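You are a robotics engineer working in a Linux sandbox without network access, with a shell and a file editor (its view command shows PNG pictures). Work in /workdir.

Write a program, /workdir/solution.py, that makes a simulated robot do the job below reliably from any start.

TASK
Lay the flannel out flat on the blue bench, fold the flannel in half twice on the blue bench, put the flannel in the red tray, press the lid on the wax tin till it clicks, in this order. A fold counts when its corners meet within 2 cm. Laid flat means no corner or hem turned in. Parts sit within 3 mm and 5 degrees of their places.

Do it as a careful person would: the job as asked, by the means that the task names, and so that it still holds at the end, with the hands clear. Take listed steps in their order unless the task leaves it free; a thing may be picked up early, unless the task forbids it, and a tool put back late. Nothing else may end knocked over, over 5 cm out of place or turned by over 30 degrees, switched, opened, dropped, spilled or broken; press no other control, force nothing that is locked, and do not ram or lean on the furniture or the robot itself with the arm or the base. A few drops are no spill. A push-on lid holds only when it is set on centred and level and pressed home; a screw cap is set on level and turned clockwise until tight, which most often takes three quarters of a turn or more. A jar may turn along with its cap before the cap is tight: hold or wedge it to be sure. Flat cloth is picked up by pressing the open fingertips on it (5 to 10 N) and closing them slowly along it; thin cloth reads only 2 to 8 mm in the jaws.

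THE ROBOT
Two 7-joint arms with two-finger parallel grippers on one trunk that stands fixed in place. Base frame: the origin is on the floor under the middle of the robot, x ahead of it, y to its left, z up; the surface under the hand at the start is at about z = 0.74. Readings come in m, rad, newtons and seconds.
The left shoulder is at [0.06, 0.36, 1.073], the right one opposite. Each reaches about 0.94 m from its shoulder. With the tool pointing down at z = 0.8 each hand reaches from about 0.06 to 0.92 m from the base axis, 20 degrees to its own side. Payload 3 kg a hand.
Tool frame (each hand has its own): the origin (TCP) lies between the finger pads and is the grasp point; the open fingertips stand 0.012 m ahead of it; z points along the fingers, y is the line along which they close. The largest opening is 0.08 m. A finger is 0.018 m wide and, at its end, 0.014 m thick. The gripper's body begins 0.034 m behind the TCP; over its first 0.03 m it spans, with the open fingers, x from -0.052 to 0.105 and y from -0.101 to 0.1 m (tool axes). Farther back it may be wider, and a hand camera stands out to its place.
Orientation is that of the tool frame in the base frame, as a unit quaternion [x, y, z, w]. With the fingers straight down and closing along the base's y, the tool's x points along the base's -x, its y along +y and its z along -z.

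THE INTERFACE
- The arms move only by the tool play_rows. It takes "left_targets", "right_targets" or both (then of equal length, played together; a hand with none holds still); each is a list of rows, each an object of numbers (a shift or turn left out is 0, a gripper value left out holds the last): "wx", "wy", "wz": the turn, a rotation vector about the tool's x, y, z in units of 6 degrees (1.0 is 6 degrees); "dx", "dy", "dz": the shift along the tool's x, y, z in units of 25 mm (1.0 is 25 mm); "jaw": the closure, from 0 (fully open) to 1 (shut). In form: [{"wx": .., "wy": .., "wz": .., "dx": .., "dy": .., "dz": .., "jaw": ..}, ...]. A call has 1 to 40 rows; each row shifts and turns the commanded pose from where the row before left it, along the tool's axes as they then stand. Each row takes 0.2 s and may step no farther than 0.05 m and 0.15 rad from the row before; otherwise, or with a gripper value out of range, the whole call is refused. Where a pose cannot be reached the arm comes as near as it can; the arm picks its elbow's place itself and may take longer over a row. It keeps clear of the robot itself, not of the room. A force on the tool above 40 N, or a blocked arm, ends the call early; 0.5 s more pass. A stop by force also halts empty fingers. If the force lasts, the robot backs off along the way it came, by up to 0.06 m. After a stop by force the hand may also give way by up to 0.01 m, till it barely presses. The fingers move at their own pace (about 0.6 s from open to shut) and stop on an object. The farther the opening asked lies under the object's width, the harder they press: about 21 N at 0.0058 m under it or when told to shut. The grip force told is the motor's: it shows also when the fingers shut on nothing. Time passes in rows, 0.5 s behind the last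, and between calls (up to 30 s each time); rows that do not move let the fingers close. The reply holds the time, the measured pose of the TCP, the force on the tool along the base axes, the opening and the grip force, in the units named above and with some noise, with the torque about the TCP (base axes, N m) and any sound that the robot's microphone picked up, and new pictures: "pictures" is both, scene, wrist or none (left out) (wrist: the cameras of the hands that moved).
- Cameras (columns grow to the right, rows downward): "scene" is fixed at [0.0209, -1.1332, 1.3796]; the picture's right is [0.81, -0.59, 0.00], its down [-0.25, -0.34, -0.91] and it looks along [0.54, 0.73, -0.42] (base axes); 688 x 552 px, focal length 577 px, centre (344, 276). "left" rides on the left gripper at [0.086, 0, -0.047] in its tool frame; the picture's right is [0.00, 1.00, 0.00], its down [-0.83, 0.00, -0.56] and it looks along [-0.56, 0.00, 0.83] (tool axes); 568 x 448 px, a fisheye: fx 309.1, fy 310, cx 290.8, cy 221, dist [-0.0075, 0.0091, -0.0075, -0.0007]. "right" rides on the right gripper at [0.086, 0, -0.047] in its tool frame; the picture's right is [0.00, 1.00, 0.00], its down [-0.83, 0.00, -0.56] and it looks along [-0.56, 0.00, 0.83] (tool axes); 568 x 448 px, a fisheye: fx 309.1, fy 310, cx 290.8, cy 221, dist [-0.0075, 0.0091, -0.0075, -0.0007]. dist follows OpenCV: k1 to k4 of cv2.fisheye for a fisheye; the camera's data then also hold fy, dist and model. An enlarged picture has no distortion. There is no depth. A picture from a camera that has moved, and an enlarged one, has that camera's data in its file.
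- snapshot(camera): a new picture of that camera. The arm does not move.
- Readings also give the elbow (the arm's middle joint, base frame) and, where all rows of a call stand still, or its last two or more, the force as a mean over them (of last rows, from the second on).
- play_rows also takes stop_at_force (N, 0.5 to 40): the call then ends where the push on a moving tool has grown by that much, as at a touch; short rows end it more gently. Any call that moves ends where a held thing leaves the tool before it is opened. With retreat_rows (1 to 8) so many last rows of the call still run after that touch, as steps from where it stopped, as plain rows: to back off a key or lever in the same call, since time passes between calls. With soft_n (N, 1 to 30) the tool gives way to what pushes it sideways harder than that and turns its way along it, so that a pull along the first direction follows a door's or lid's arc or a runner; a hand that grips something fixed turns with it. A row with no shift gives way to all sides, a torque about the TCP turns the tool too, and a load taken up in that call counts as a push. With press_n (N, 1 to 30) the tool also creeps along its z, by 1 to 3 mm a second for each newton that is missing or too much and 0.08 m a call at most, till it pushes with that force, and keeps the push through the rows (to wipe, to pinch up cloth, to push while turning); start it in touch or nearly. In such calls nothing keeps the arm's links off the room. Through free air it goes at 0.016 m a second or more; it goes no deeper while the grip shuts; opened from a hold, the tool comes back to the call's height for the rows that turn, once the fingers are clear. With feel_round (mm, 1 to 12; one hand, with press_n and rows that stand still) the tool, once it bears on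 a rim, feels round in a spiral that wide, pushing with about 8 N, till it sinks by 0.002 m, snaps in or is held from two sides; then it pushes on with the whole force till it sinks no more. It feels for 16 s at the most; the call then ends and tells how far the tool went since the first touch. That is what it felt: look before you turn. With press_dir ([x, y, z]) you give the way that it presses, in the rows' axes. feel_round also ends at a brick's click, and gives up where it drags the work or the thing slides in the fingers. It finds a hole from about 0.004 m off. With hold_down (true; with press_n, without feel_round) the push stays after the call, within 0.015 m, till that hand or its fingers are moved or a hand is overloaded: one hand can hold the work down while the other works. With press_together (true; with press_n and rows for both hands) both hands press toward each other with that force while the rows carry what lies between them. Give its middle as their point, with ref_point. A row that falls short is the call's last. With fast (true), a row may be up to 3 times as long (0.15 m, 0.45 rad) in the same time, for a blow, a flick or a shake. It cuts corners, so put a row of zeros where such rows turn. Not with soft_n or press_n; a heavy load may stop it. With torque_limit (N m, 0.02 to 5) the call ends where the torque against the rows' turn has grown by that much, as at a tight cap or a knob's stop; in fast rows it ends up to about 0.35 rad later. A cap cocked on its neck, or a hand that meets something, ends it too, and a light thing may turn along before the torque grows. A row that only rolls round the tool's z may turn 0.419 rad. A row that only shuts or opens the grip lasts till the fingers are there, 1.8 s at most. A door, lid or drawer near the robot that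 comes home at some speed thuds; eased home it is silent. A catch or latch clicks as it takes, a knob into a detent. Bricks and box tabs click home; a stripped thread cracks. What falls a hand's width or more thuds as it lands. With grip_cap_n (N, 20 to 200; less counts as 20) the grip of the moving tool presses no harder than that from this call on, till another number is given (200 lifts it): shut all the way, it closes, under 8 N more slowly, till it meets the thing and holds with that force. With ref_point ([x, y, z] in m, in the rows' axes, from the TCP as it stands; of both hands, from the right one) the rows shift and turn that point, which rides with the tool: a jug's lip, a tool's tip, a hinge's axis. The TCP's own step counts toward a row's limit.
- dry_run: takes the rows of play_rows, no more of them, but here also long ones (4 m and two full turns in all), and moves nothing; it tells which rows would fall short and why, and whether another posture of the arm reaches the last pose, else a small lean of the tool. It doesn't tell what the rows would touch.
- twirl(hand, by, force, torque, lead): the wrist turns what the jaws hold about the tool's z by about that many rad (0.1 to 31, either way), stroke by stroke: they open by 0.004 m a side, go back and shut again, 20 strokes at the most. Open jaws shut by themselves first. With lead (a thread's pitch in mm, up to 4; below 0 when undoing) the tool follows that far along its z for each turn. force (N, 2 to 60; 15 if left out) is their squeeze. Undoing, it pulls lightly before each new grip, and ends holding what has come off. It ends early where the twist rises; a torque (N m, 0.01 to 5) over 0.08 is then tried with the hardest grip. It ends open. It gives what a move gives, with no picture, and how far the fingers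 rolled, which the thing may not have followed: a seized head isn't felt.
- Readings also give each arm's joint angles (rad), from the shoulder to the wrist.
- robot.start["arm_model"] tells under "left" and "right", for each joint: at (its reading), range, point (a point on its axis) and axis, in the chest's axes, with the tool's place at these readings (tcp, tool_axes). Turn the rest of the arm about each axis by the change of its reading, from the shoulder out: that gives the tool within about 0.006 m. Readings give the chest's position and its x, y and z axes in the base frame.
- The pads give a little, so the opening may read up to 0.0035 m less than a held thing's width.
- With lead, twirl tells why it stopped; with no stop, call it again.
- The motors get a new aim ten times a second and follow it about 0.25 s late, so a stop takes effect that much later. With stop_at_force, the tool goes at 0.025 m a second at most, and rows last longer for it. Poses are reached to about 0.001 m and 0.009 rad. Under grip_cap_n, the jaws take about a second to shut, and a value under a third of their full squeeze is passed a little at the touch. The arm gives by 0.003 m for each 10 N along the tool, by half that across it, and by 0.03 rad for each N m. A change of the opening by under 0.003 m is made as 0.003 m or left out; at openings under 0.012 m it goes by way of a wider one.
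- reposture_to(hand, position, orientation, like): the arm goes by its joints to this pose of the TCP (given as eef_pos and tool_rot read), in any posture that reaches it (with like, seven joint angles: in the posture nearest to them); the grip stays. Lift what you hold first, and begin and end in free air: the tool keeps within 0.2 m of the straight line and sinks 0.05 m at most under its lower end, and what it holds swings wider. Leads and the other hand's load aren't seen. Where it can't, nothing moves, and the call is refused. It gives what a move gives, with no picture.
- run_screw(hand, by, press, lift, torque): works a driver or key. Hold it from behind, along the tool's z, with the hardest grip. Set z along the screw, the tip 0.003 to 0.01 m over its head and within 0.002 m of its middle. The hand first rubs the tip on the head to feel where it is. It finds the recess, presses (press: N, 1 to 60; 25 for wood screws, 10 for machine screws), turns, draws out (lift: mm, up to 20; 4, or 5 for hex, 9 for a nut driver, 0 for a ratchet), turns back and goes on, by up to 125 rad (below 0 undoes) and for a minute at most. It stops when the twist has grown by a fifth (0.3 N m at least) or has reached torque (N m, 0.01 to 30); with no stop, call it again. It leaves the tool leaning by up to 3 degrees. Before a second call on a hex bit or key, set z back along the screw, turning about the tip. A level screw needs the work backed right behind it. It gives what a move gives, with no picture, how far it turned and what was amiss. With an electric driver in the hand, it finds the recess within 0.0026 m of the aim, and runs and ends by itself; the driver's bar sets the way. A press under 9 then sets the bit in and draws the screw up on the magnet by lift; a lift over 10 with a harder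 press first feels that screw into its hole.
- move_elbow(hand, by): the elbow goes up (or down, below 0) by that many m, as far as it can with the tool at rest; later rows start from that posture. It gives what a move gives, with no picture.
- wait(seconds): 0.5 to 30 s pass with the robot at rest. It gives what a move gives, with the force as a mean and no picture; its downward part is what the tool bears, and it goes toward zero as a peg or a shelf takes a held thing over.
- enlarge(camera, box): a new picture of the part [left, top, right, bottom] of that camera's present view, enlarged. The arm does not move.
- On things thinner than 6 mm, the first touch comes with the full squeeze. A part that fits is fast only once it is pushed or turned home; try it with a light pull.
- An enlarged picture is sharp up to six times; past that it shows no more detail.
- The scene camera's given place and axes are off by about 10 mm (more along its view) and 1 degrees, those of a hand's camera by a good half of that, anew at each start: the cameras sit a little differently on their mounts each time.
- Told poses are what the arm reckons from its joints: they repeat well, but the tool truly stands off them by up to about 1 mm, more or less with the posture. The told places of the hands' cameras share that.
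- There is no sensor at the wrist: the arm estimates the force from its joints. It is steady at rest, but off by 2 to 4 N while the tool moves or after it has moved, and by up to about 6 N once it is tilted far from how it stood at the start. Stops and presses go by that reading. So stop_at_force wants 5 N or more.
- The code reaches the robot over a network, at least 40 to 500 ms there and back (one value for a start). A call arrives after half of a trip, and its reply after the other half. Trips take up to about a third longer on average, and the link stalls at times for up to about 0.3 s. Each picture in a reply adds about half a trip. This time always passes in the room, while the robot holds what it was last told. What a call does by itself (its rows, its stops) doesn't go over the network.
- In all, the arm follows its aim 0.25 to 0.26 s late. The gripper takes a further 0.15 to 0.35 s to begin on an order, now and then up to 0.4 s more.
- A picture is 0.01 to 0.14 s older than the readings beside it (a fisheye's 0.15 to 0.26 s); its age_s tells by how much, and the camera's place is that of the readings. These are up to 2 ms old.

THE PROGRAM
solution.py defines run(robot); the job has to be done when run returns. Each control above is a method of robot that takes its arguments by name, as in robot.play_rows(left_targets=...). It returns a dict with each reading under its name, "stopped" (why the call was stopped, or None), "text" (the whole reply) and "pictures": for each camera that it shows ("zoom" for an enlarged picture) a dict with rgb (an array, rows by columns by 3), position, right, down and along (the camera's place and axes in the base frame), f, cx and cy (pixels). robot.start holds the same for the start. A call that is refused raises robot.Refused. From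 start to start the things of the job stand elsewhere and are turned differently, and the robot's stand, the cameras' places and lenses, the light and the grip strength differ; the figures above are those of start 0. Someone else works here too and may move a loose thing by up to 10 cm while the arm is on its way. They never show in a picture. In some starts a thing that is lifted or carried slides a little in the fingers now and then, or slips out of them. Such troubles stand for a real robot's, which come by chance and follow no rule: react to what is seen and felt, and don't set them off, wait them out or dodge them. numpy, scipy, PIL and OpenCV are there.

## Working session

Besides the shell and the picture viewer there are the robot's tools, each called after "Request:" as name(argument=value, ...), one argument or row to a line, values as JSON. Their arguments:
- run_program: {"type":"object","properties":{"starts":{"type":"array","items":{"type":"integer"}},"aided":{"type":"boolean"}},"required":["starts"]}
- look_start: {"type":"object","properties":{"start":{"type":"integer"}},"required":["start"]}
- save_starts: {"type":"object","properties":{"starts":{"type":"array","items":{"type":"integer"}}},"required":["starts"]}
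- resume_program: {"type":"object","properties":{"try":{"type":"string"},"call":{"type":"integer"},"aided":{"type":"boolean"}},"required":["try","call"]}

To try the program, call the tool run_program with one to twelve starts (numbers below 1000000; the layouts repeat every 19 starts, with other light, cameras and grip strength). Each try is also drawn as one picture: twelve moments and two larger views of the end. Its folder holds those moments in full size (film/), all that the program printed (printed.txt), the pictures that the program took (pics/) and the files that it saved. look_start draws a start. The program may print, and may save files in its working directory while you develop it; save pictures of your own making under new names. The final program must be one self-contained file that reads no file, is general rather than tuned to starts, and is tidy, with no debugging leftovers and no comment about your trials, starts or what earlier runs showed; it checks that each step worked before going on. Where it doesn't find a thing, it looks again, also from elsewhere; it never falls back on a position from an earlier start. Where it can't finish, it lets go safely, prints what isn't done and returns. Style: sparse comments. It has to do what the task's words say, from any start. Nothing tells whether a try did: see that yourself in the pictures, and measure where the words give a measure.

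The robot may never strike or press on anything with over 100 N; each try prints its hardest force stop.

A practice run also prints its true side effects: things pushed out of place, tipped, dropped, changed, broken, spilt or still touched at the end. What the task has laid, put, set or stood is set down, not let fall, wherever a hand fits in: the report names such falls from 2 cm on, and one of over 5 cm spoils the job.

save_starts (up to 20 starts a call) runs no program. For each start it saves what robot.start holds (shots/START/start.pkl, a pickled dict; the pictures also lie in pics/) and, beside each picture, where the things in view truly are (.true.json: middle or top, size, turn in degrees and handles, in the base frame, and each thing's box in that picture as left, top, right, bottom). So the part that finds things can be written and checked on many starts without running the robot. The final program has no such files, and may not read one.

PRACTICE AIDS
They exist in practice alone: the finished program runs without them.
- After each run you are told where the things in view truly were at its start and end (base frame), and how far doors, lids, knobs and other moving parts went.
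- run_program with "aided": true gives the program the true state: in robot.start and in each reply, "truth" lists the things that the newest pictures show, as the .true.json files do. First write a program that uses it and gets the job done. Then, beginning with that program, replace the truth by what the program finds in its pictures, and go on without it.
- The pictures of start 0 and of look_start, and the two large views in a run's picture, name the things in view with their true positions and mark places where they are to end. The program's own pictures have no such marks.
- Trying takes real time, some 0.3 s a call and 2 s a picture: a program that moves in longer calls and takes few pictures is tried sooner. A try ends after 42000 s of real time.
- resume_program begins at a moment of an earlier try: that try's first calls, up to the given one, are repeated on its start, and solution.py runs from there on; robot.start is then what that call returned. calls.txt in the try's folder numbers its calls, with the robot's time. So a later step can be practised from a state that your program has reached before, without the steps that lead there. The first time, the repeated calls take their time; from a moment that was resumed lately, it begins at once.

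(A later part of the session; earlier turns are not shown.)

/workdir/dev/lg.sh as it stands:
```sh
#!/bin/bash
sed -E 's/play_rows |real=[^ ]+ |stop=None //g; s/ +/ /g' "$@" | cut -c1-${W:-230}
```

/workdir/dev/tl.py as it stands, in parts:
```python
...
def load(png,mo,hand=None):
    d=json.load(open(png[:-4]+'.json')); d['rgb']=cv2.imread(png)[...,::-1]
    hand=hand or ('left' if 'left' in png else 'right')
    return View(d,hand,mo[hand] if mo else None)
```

View /workdir/tmp/m.png

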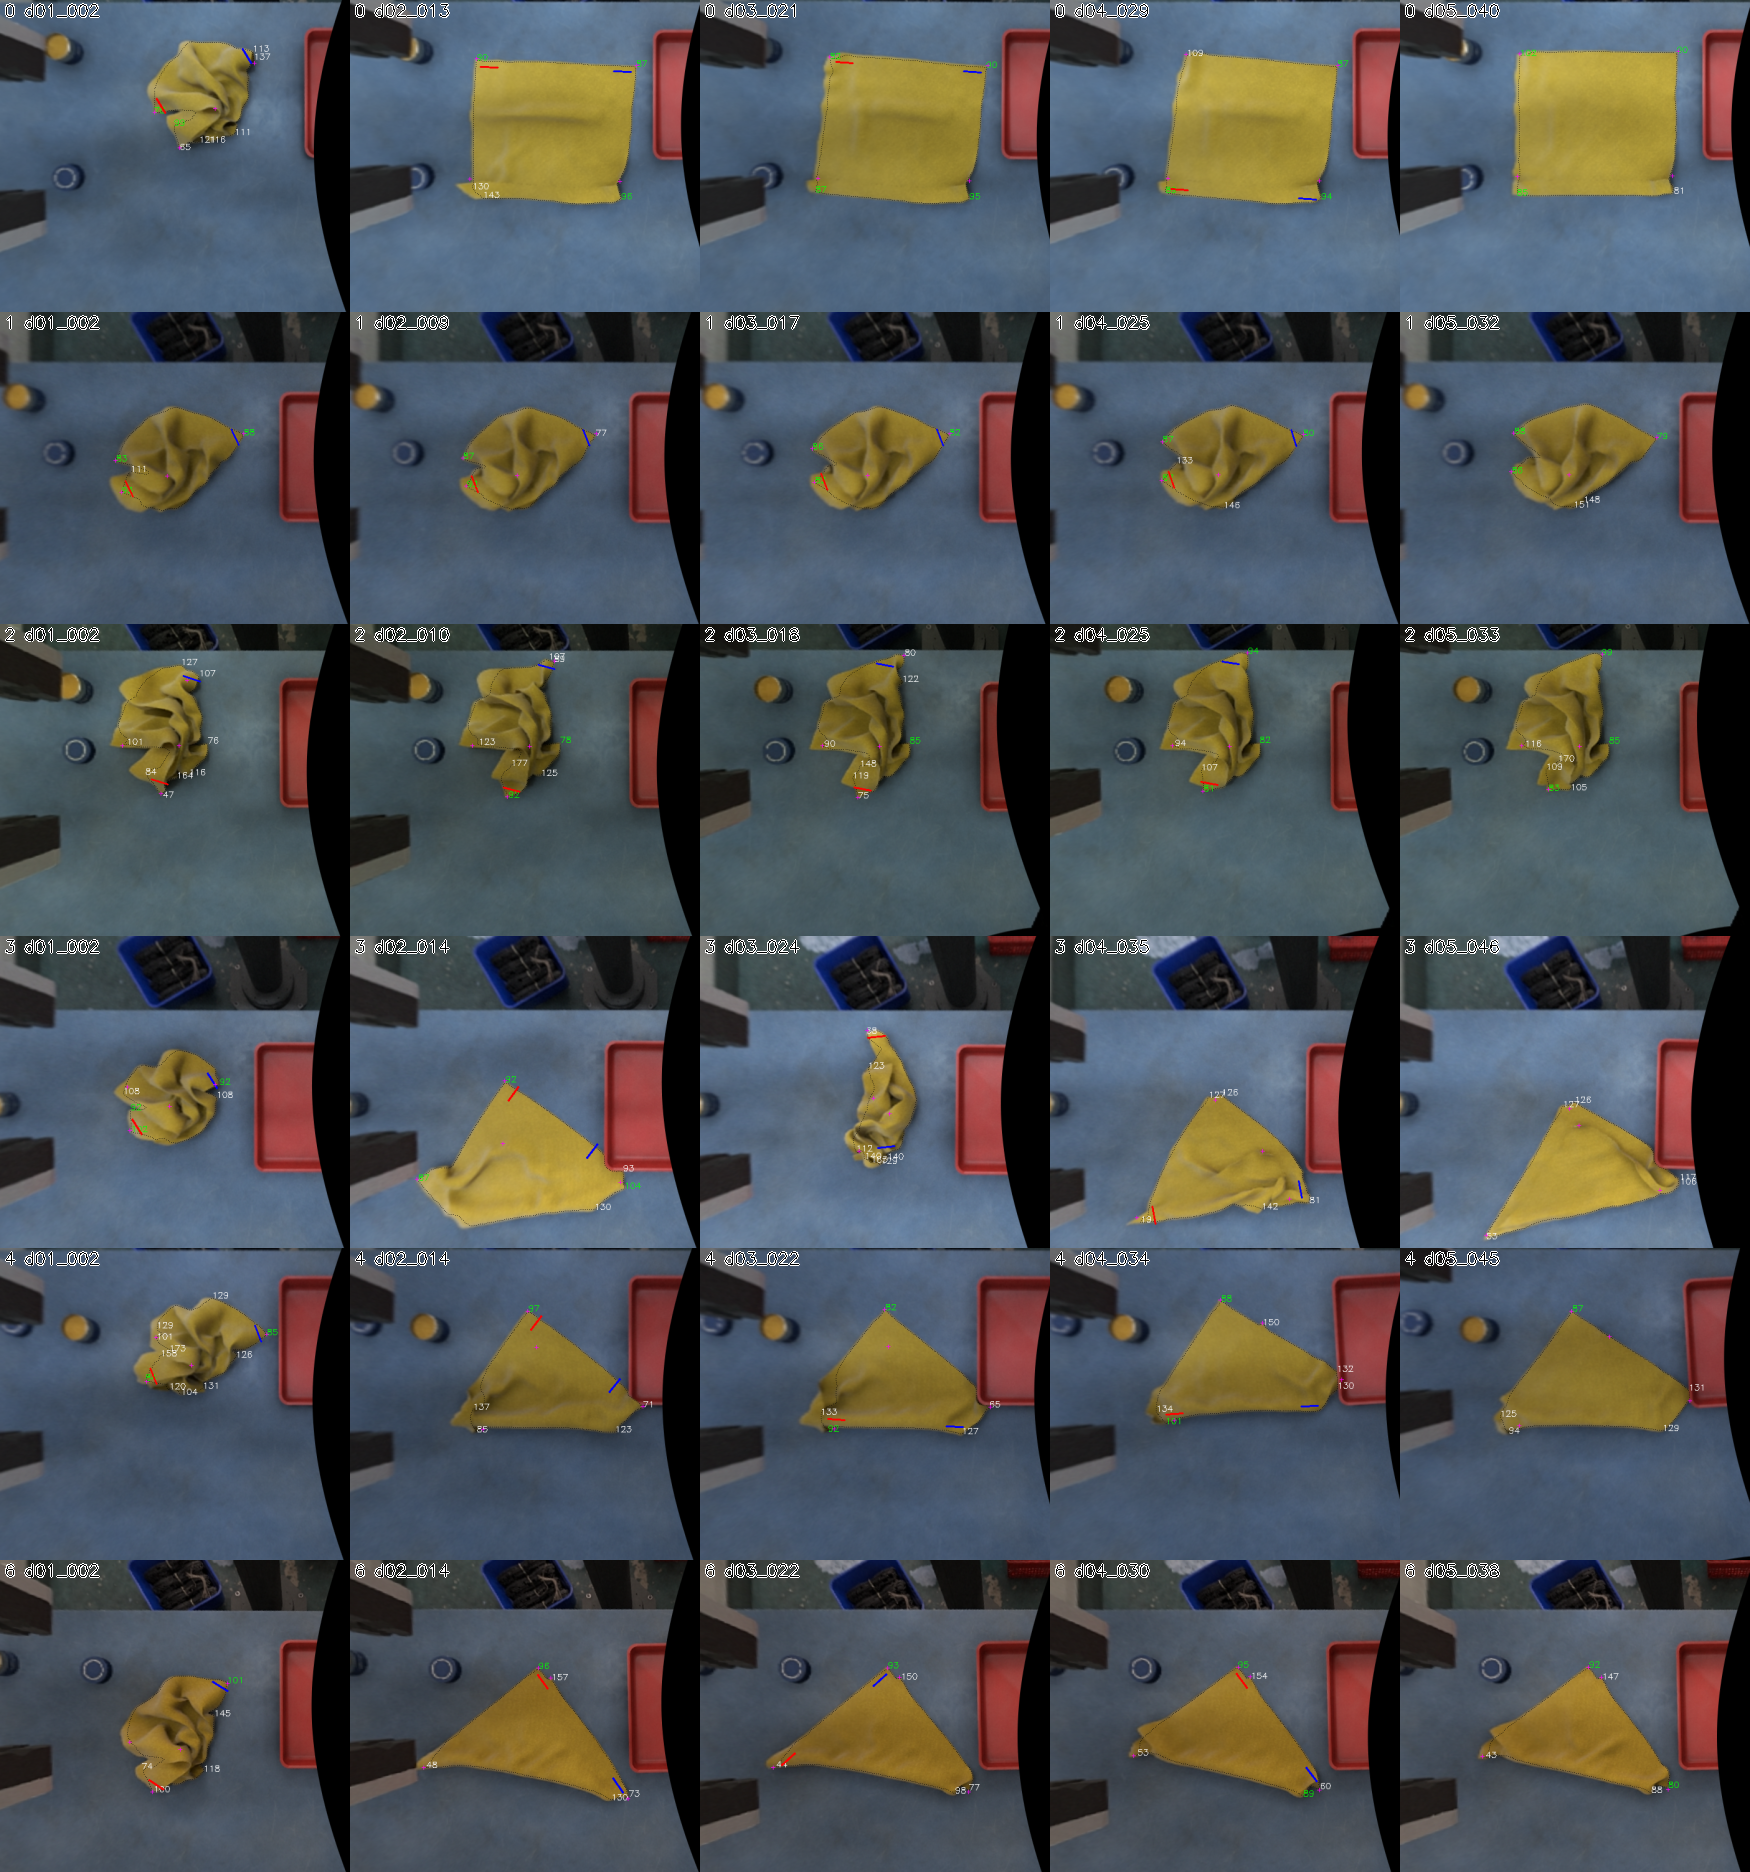

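View /workdir/start0/pics/000_scene.png

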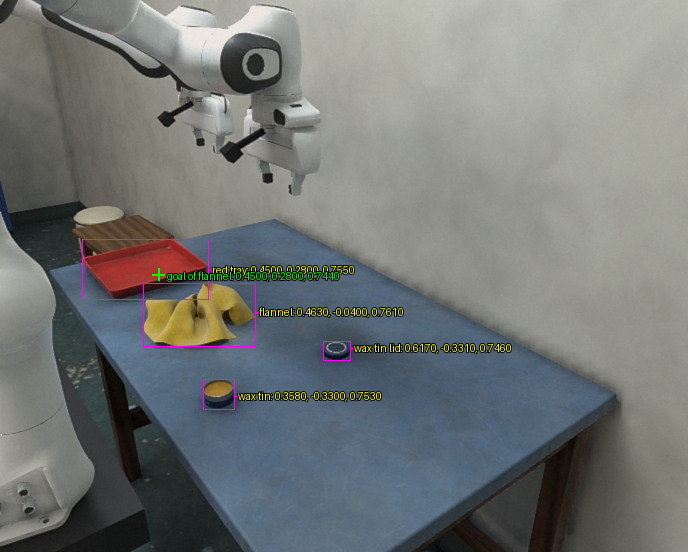

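```bash
cd /workdir; cat dev/e5.py | head -50; ls runs/005_start3 runs/005_start3/pics runs/006_start3/pics; dev/lg.sh runs/009_start3/log.txt | head -40; python3 - <<'E'
import pickle
L=pickle.load(open('/workdir/tmp/layouts.pkl','rb'))
for l in L: print(l)
E
```

```text
def run(robot):
    b = Bot(robot)
    mo = {h: None for h in HANDS}
    W = [0.036, 0.028, 0.02, 0.013]
    J = {h: 1 - W[0] / 0.08 for h in HANDS}
    F = dict(step=0.05, turn=0.149)
    c, phi, s = span([0.853 - 0.012, 0.0125 - 0.022], [0.849 - 0.012, -0.280 + 0.022])
    go2(b, [pair(c, phi, s, 0.82, 0), pair(c, phi, s, 0.759, 0)], jaw=J, pictures='wrist', **F)
    xshut(b, HANDS, W)
    y = -0.17
    go2(b, [pair([0.62, y], 0, s, 1.0, 0), pair([0.38, y], 0, s, 1.10, 0)], pictures='both', **F)
    b.move('left', b.pos('left') + [0, 0.07, 0], step=0.004, stop_at_force=6)
    c, phi, s = span(b.pos('left'), b.pos('right'))
    s -= 0.004
    log('SPAN', s * 2)
    go2(b, [pair([0.38, y], 0, s, 1.10, 0), pair([0.47, y], 0, s, 1.035, 0), pair([0.77, y], 0, s, 0.765, 0), pair([0.785, y], 0, s, 0.757, 0)], step=0.03, pictures='both')
    xopen(b, 0.04, press=4)
    b.play({h: [(b.pos(h) + [0, 0, 0.05], None)] for h in HANDS}, pictures='wrist')
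    survey(b, [0.62, y], mo)
    log('FLAT', b.n)
    o = own(b)
    o = o[np.argsort(o[:, 1])]
    c, phi, s = span(o[2:].mean(0), o[:2].mean(0))
    s -= 0.013
    go2(b, [pair(c, phi, s, 0.80, 90), pair(c, phi, s, 0.759, 90)], jaw=J, pictures='wrist', **F)
    xshut(b, HANDS, W)
    s -= 0.002
    go2(b, [pair(c, phi, s, 0.95, 90)] + [pair([0.60, -0.06], a, s, 0.95, 90) for a in (10, 20, 30, 40, 50, 60, 70, 80)], step=0.04, hold=4, pictures='both')
    n = -np.array([np.cos(np.radians(80)), np.sin(np.radians(80))])
    c = np.array([0.60, -0.06])
    go2(b, [pair(c + n * d, 80, s, z, 90) for d, z in ((0.02, 0.91), (0.07, 0.87), (0.2, 0.765), (0.21, 0.76))], step=0.02, pictures='both')
    xopen(b, 0.04)
    b.play({h: [(b.pos(h) + [0, 0, 0.15], None)] for h in HANDS}, pictures='wrist')
    go2(b, [pair([0.58, -0.19], a, 0.15, 1.0, 90) for a in (60, 40, 20)], **F)
    survey(b, [0.58, -0.19], mo)
    log('FOLD1', b.n)
runs/005_start3:
calls.txt
film
film.png
log.txt
pics
printed.txt
solution.py

runs/005_start3/pics:
036_right.json
036_right.png
037_left.json
037_left.png
037_right.json
037_right.png
038_left.json
038_left.png
038_right.json
038_right.png
040_left.json
040_left.png
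040_right.json
040_right.png
042_left.json
042_left.png
042_right.json
042_right.png
043_left.json
043_left.png
043_right.json
043_right.png
045_left.json
045_left.png
045_right.json
045_right.png
046_left.json
046_left.png
046_right.json
046_right.png
047_left.json
047_left.png
047_right.json
047_right.png
050_left.json
050_left.png
050_right.json
050_right.png
052_left.json
052_left.png
052_right.json
052_right.png
053_left.json
053_left.png
053_right.json
053_right.png
054_left.json
054_left.png
054_right.json
054_right.png
056_left.json
056_left.png
056_right.json
056_right.png
058_left.json
058_left.png
058_right.json
058_right.png
059_left.json
059_left.png
059_right.json
059_right.png

runs/006_start3/pics:
037_right.json
037_right.png
038_left.json
038_left.png
038_right.json
038_right.png
039_left.json
039_left.png
039_right.json
039_right.png
041_left.json
041_left.png
041_right.json
041_right.png
041_scene.json
041_scene.png
044_left.json
044_left.png
044_right.json
044_right.png
044_scene.json
044_scene.png
045_left.json
045_left.png
045_right.json
045_right.png
046_left.json
046_left.png
046_right.json
046_right.png
049_left.json
049_left.png
050_right.json
050_right.png
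051_left.json
051_left.png
051_right.json
051_right.png
052_left.json
052_left.png
052_right.json
052_right.png
054_left.json
054_left.png
054_right.json
054_right.png
054_scene.json
054_scene.png
055_left.json
055_left.png
055_right.json
055_right.png
055_scene.json
055_scene.png
056_left.json
056_left.png
056_right.json
056_right.png
057_left.json
057_left.png
057_right.json
057_right.png
061_left.json
061_left.png
062_right.json
062_right.png
#1 t=71.5 l:[ 0.6598 -0.0001 0.9007 -89.9998 -0.2431] F[1.6, -0.6, 0.2] w0.0484 g0.0 r:[ 0.6602 -0.2898 0.9012 90.1625 0.1625] F[-1.1, 0.8, 0.8] w0.0505 g0.0
 TRUE [[0.521, -0.311, 0.741], [0.849, -0.279, 0.741], [0.852, 0.013, 0.742], [0.558, 0.006, 0.754]] 0.91 0.761
VARIANT 0
#2 t=74.0 l:[ 0.6602 0.0056 0.7553 -90. 0.3242] F[0.8, -1.0, -0.6] w0.0484 g0.2 r:[ 0.6595 -0.2902 0.7554 89.6758 0.0009] F[-0.4, 0.9, 0.5] w0.0496 g0.1
 TRUE [[0.521, -0.311, 0.741], [0.849, -0.279, 0.741], [0.852, 0.013, 0.742], [0.557, 0.006, 0.754]] 0.91 0.761
#3 t=75.2 l:[ 0.6606 0.0052 0.7542 -90.1623 0.2432] F[-1.5, 1.0, 8.4] w0.0484 g0.4 r:[ 0.6598 -0.2901 0.7539 89.6758 0.0813] F[-2.3, 0.0, 6.8] w0.0495 g0.0
 TRUE [[0.521, -0.311, 0.741], [0.849, -0.279, 0.741], [0.852, 0.013, 0.742], [0.557, 0.006, 0.754]] 0.91 0.761
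#4 t=81.0 l:[ 0.6606 0.0044 0.7542 -90.1625 0.1625] F[-1.0, -1.6, 7.0] w0.0029 g5.9 r:[ 0.6598 -0.29 0.7539 89.8381 0.243 ] F[-2.5, 0.3, 6.6] w0.0029 g6.1
 TRUE [[0.543, -0.313, 0.741], [0.834, -0.306, 0.741], [0.851, 0.014, 0.742], [0.58, 0.006, 0.754]] 0.86 0.759
#5 t=82.2 l:[ 0.6597 0.0061 0.7755 -89.5942 0.2444] F[-0.1, -1.7, -0.7] w0.0029 g5.9 r:[ 0.6597 -0.2901 0.7767 90.1625 -0.3244] F[-0.7, 0.3, -0.5] w0.0029 g5.6
 TRUE [[0.548, -0.312, 0.741], [0.835, -0.306, 0.741], [0.851, 0.013, 0.742], [0.583, 0.007, 0.754]] 0.85 0.78
#6 t=83.7 l:[ 0.6596 0.0045 0.7562 -90.1621 0.0812] F[0.2, -0.5, -0.8] w0.0029 g6.1 r:[ 0.6605 -0.2897 0.7565 89.6756 0.1625] F[-0.6, -0.6, -0.5] w0.0029 g5.8
 TRUE [[0.545, -0.311, 0.741], [0.835, -0.306, 0.741], [0.851, 0.013, 0.742], [0.579, 0.005, 0.754]] 0.86 0.76
#7 t=84.8 l:[ 0.6604 0.0045 0.7542 -90.1623 0.0814] F[-1.8, 1.4, 4.8] w0.0029 g5.5 r:[ 0.6602 -0.2905 0.7538 89.6757 0.2433] F[-1.7, -1.0, 5.6] w0.0029 g5.8
 TRUE [[0.544, -0.311, 0.741], [0.836, -0.306, 0.741], [0.851, 0.013, 0.742], [0.579, 0.004, 0.754]] 0.86 0.759
#8 t=87.3 l:[ 0.6603 0.0045 0.7544 -90.1621 0.0812] F[-0.8, -0.3, 2.7] w0.0499 g0.0 r:[ 0.66 -0.2905 0.7541 89.6756 0.1625] F[-1.5, -0.1, 1.2] w0.0492 g0.0
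 TRUE [[0.527, -0.308, 0.741], [0.838, -0.304, 0.741], [0.853, 0.014, 0.742], [0.56, 0.001, 0.754]] 0.9 0.758
#9 t=88.5 l:[ 0.6594 0.0052 0.7759 -90.0807 -0.4049] F[-0.1, -1.4, -0.2] w0.0503 g0.1 r:[ 0.6599 -0.2903 0.7765 90.1625 -0.3244] F[-1.2, 0.4, -0.3] w0.0495 g0.0
 TRUE [[0.527, -0.308, 0.741], [0.838, -0.304, 0.741], [0.853, 0.014, 0.742], [0.56, 0.001, 0.754]] 0.9 0.757
VARIANT 1
#10 t=89.9 l:[ 0.6597 0.0054 0.7565 -90.1621 0.0812] F[1.1, -1.8, 0.8] w0.0503 g0.2 r:[ 0.6602 -0.2904 0.7562 90.163 0.3246] F[-0.1, 0.2, 0.2] w0.0495 g0.0
 TRUE [[0.527, -0.308, 0.741], [0.838, -0.304, 0.741], [0.853, 0.014, 0.742], [0.56, 0.001, 0.754]] 0.9 0.757
#11 t=91.1 l:[ 0.6599 0.0055 0.7544 -90.1621 0.0812] F[-0.5, -1.2, 5.6] w0.0503 g0.6 r:[ 0.6605 -0.2896 0.7539 90.1625 0.3244] F[-0.1, -0.1, 7.4] w0.0496 g0.5
 TRUE [[0.527, -0.308, 0.741], [0.838, -0.304, 0.741], [0.853, 0.014, 0.742], [0.56, 0.001, 0.754]] 0.9 0.758
#12 t=99.0 l:[ 0.6607 0.0049 0.7542 -90.1619 0.243 ] F[-0.9, -0.5, 4.6] w0.003 g4.3 r:[ 0.6609 -0.2896 0.7539 90.1641 0.5678] F[-1.8, -0.1, 6.7] w0.003 g3.6
 TRUE [[0.549, -0.314, 0.741], [0.839, -0.304, 0.741], [0.851, 0.015, 0.742], [0.581, 0.005, 0.754]] 0.85 0.758
#13 t=100.1 l:[ 0.6591 0.0058 0.7771 -89.6757 0.2433] F[1.1, -0.3, -0.1] w0.0029 g4.1 r:[ 0.6589 -0.2906 0.7763 89.6761 -0.405 ] F[-0.3, 0.8, -0.5] w0.0029 g3.9
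 TRUE [[0.547, -0.311, 0.741], [0.838, -0.305, 0.741], [0.851, 0.014, 0.742], [0.584, 0.007, 0.754]] 0.85 0.78
#14 t=101.5 l:[ 0.6599 0.0049 0.7554 -90.1623 -0.2432] F[1.1, -0.7, -0.1] w0.0029 g4.6 r:[ 0.6602 -0.2895 0.7567 90.1619 0.0807] F[-0.3, 0.6, 0.5] w0.0029 g3.7
 TRUE [[0.545, -0.311, 0.741], [0.839, -0.305, 0.741], [0.851, 0.014, 0.742], [0.579, 0.004, 0.754]] 0.86 0.76
#15 t=102.7 l:[ 0.6606 0.0045 0.7545 -90.1621 -0.3242] F[-0.4, -0.2, 3.7] w0.0029 g4.5 r:[ 0.6604 -0.2899 0.7539 90.1619 0.243 ] F[-1.5, 0.0, 5.9] w0.0029 g3.3
 TRUE [[0.545, -0.312, 0.741], [0.839, -0.305, 0.741], [0.851, 0.014, 0.742], [0.579, 0.004, 0.754]] 0.87 0.758
#16 t=105.0 l:[ 0.6609 0.0046 0.7545 -90.1612 -0.4049] F[1.0, -0.7, 4.3] w0.0495 g0.0 r:[ 0.6605 -0.2904 0.7539 90.1623 0.2432] F[0.7, 0.7, 3.9] w0.0498 g0.1
 TRUE [[0.528, -0.309, 0.741], [0.838, -0.305, 0.741], [0.855, 0.013, 0.742], [0.557, -0.001, 0.754]] 0.91 0.758
#17 t=106.1 l:[ 0.6592 0.0054 0.777 -90.1619 0.0807] F[-0.1, -0.5, -0.6] w0.0501 g0.0 r:[ 0.6593 -0.2902 0.7784 90.1621 -0.3242] F[0.2, 1.1, -0.1] w0.0504 g0.1
 TRUE [[0.528, -0.309, 0.741], [0.838, -0.305, 0.741], [0.855, 0.013, 0.742], [0.556, -0.001, 0.754]] 0.91 0.758
VARIANT 2
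#18 t=107.5 l:[ 0.66 0.0056 0.7562 -89.8379 0.1621] F[-0.3, -1.0, -0.4] w0.0501 g0.0 r:[ 0.6599 -0.2896 0.7561 89.6758 0.1621] F[0.5, 1.3, -0.1] w0.0504 g0.1
 TRUE [[0.528, -0.309, 0.741], [0.838, -0.305, 0.741], [0.855, 0.013, 0.742], [0.556, -0.001, 0.754]] 0.91 0.758
#19 t=108.7 l:[ 0.6604 0.0056 0.7542 -89.8379 -0.0002] F[-1.7, 0.3, 6.4] w0.0503 g0.4 r:[ 0.6603 -0.2897 0.7538 89.6758 0.3242] F[-2.2, 0.8, 7.7] w0.0505 g0.6
0
1
2
3
4
5
6
7
8
9
10
11
12
13
14
15
16
17
18
```

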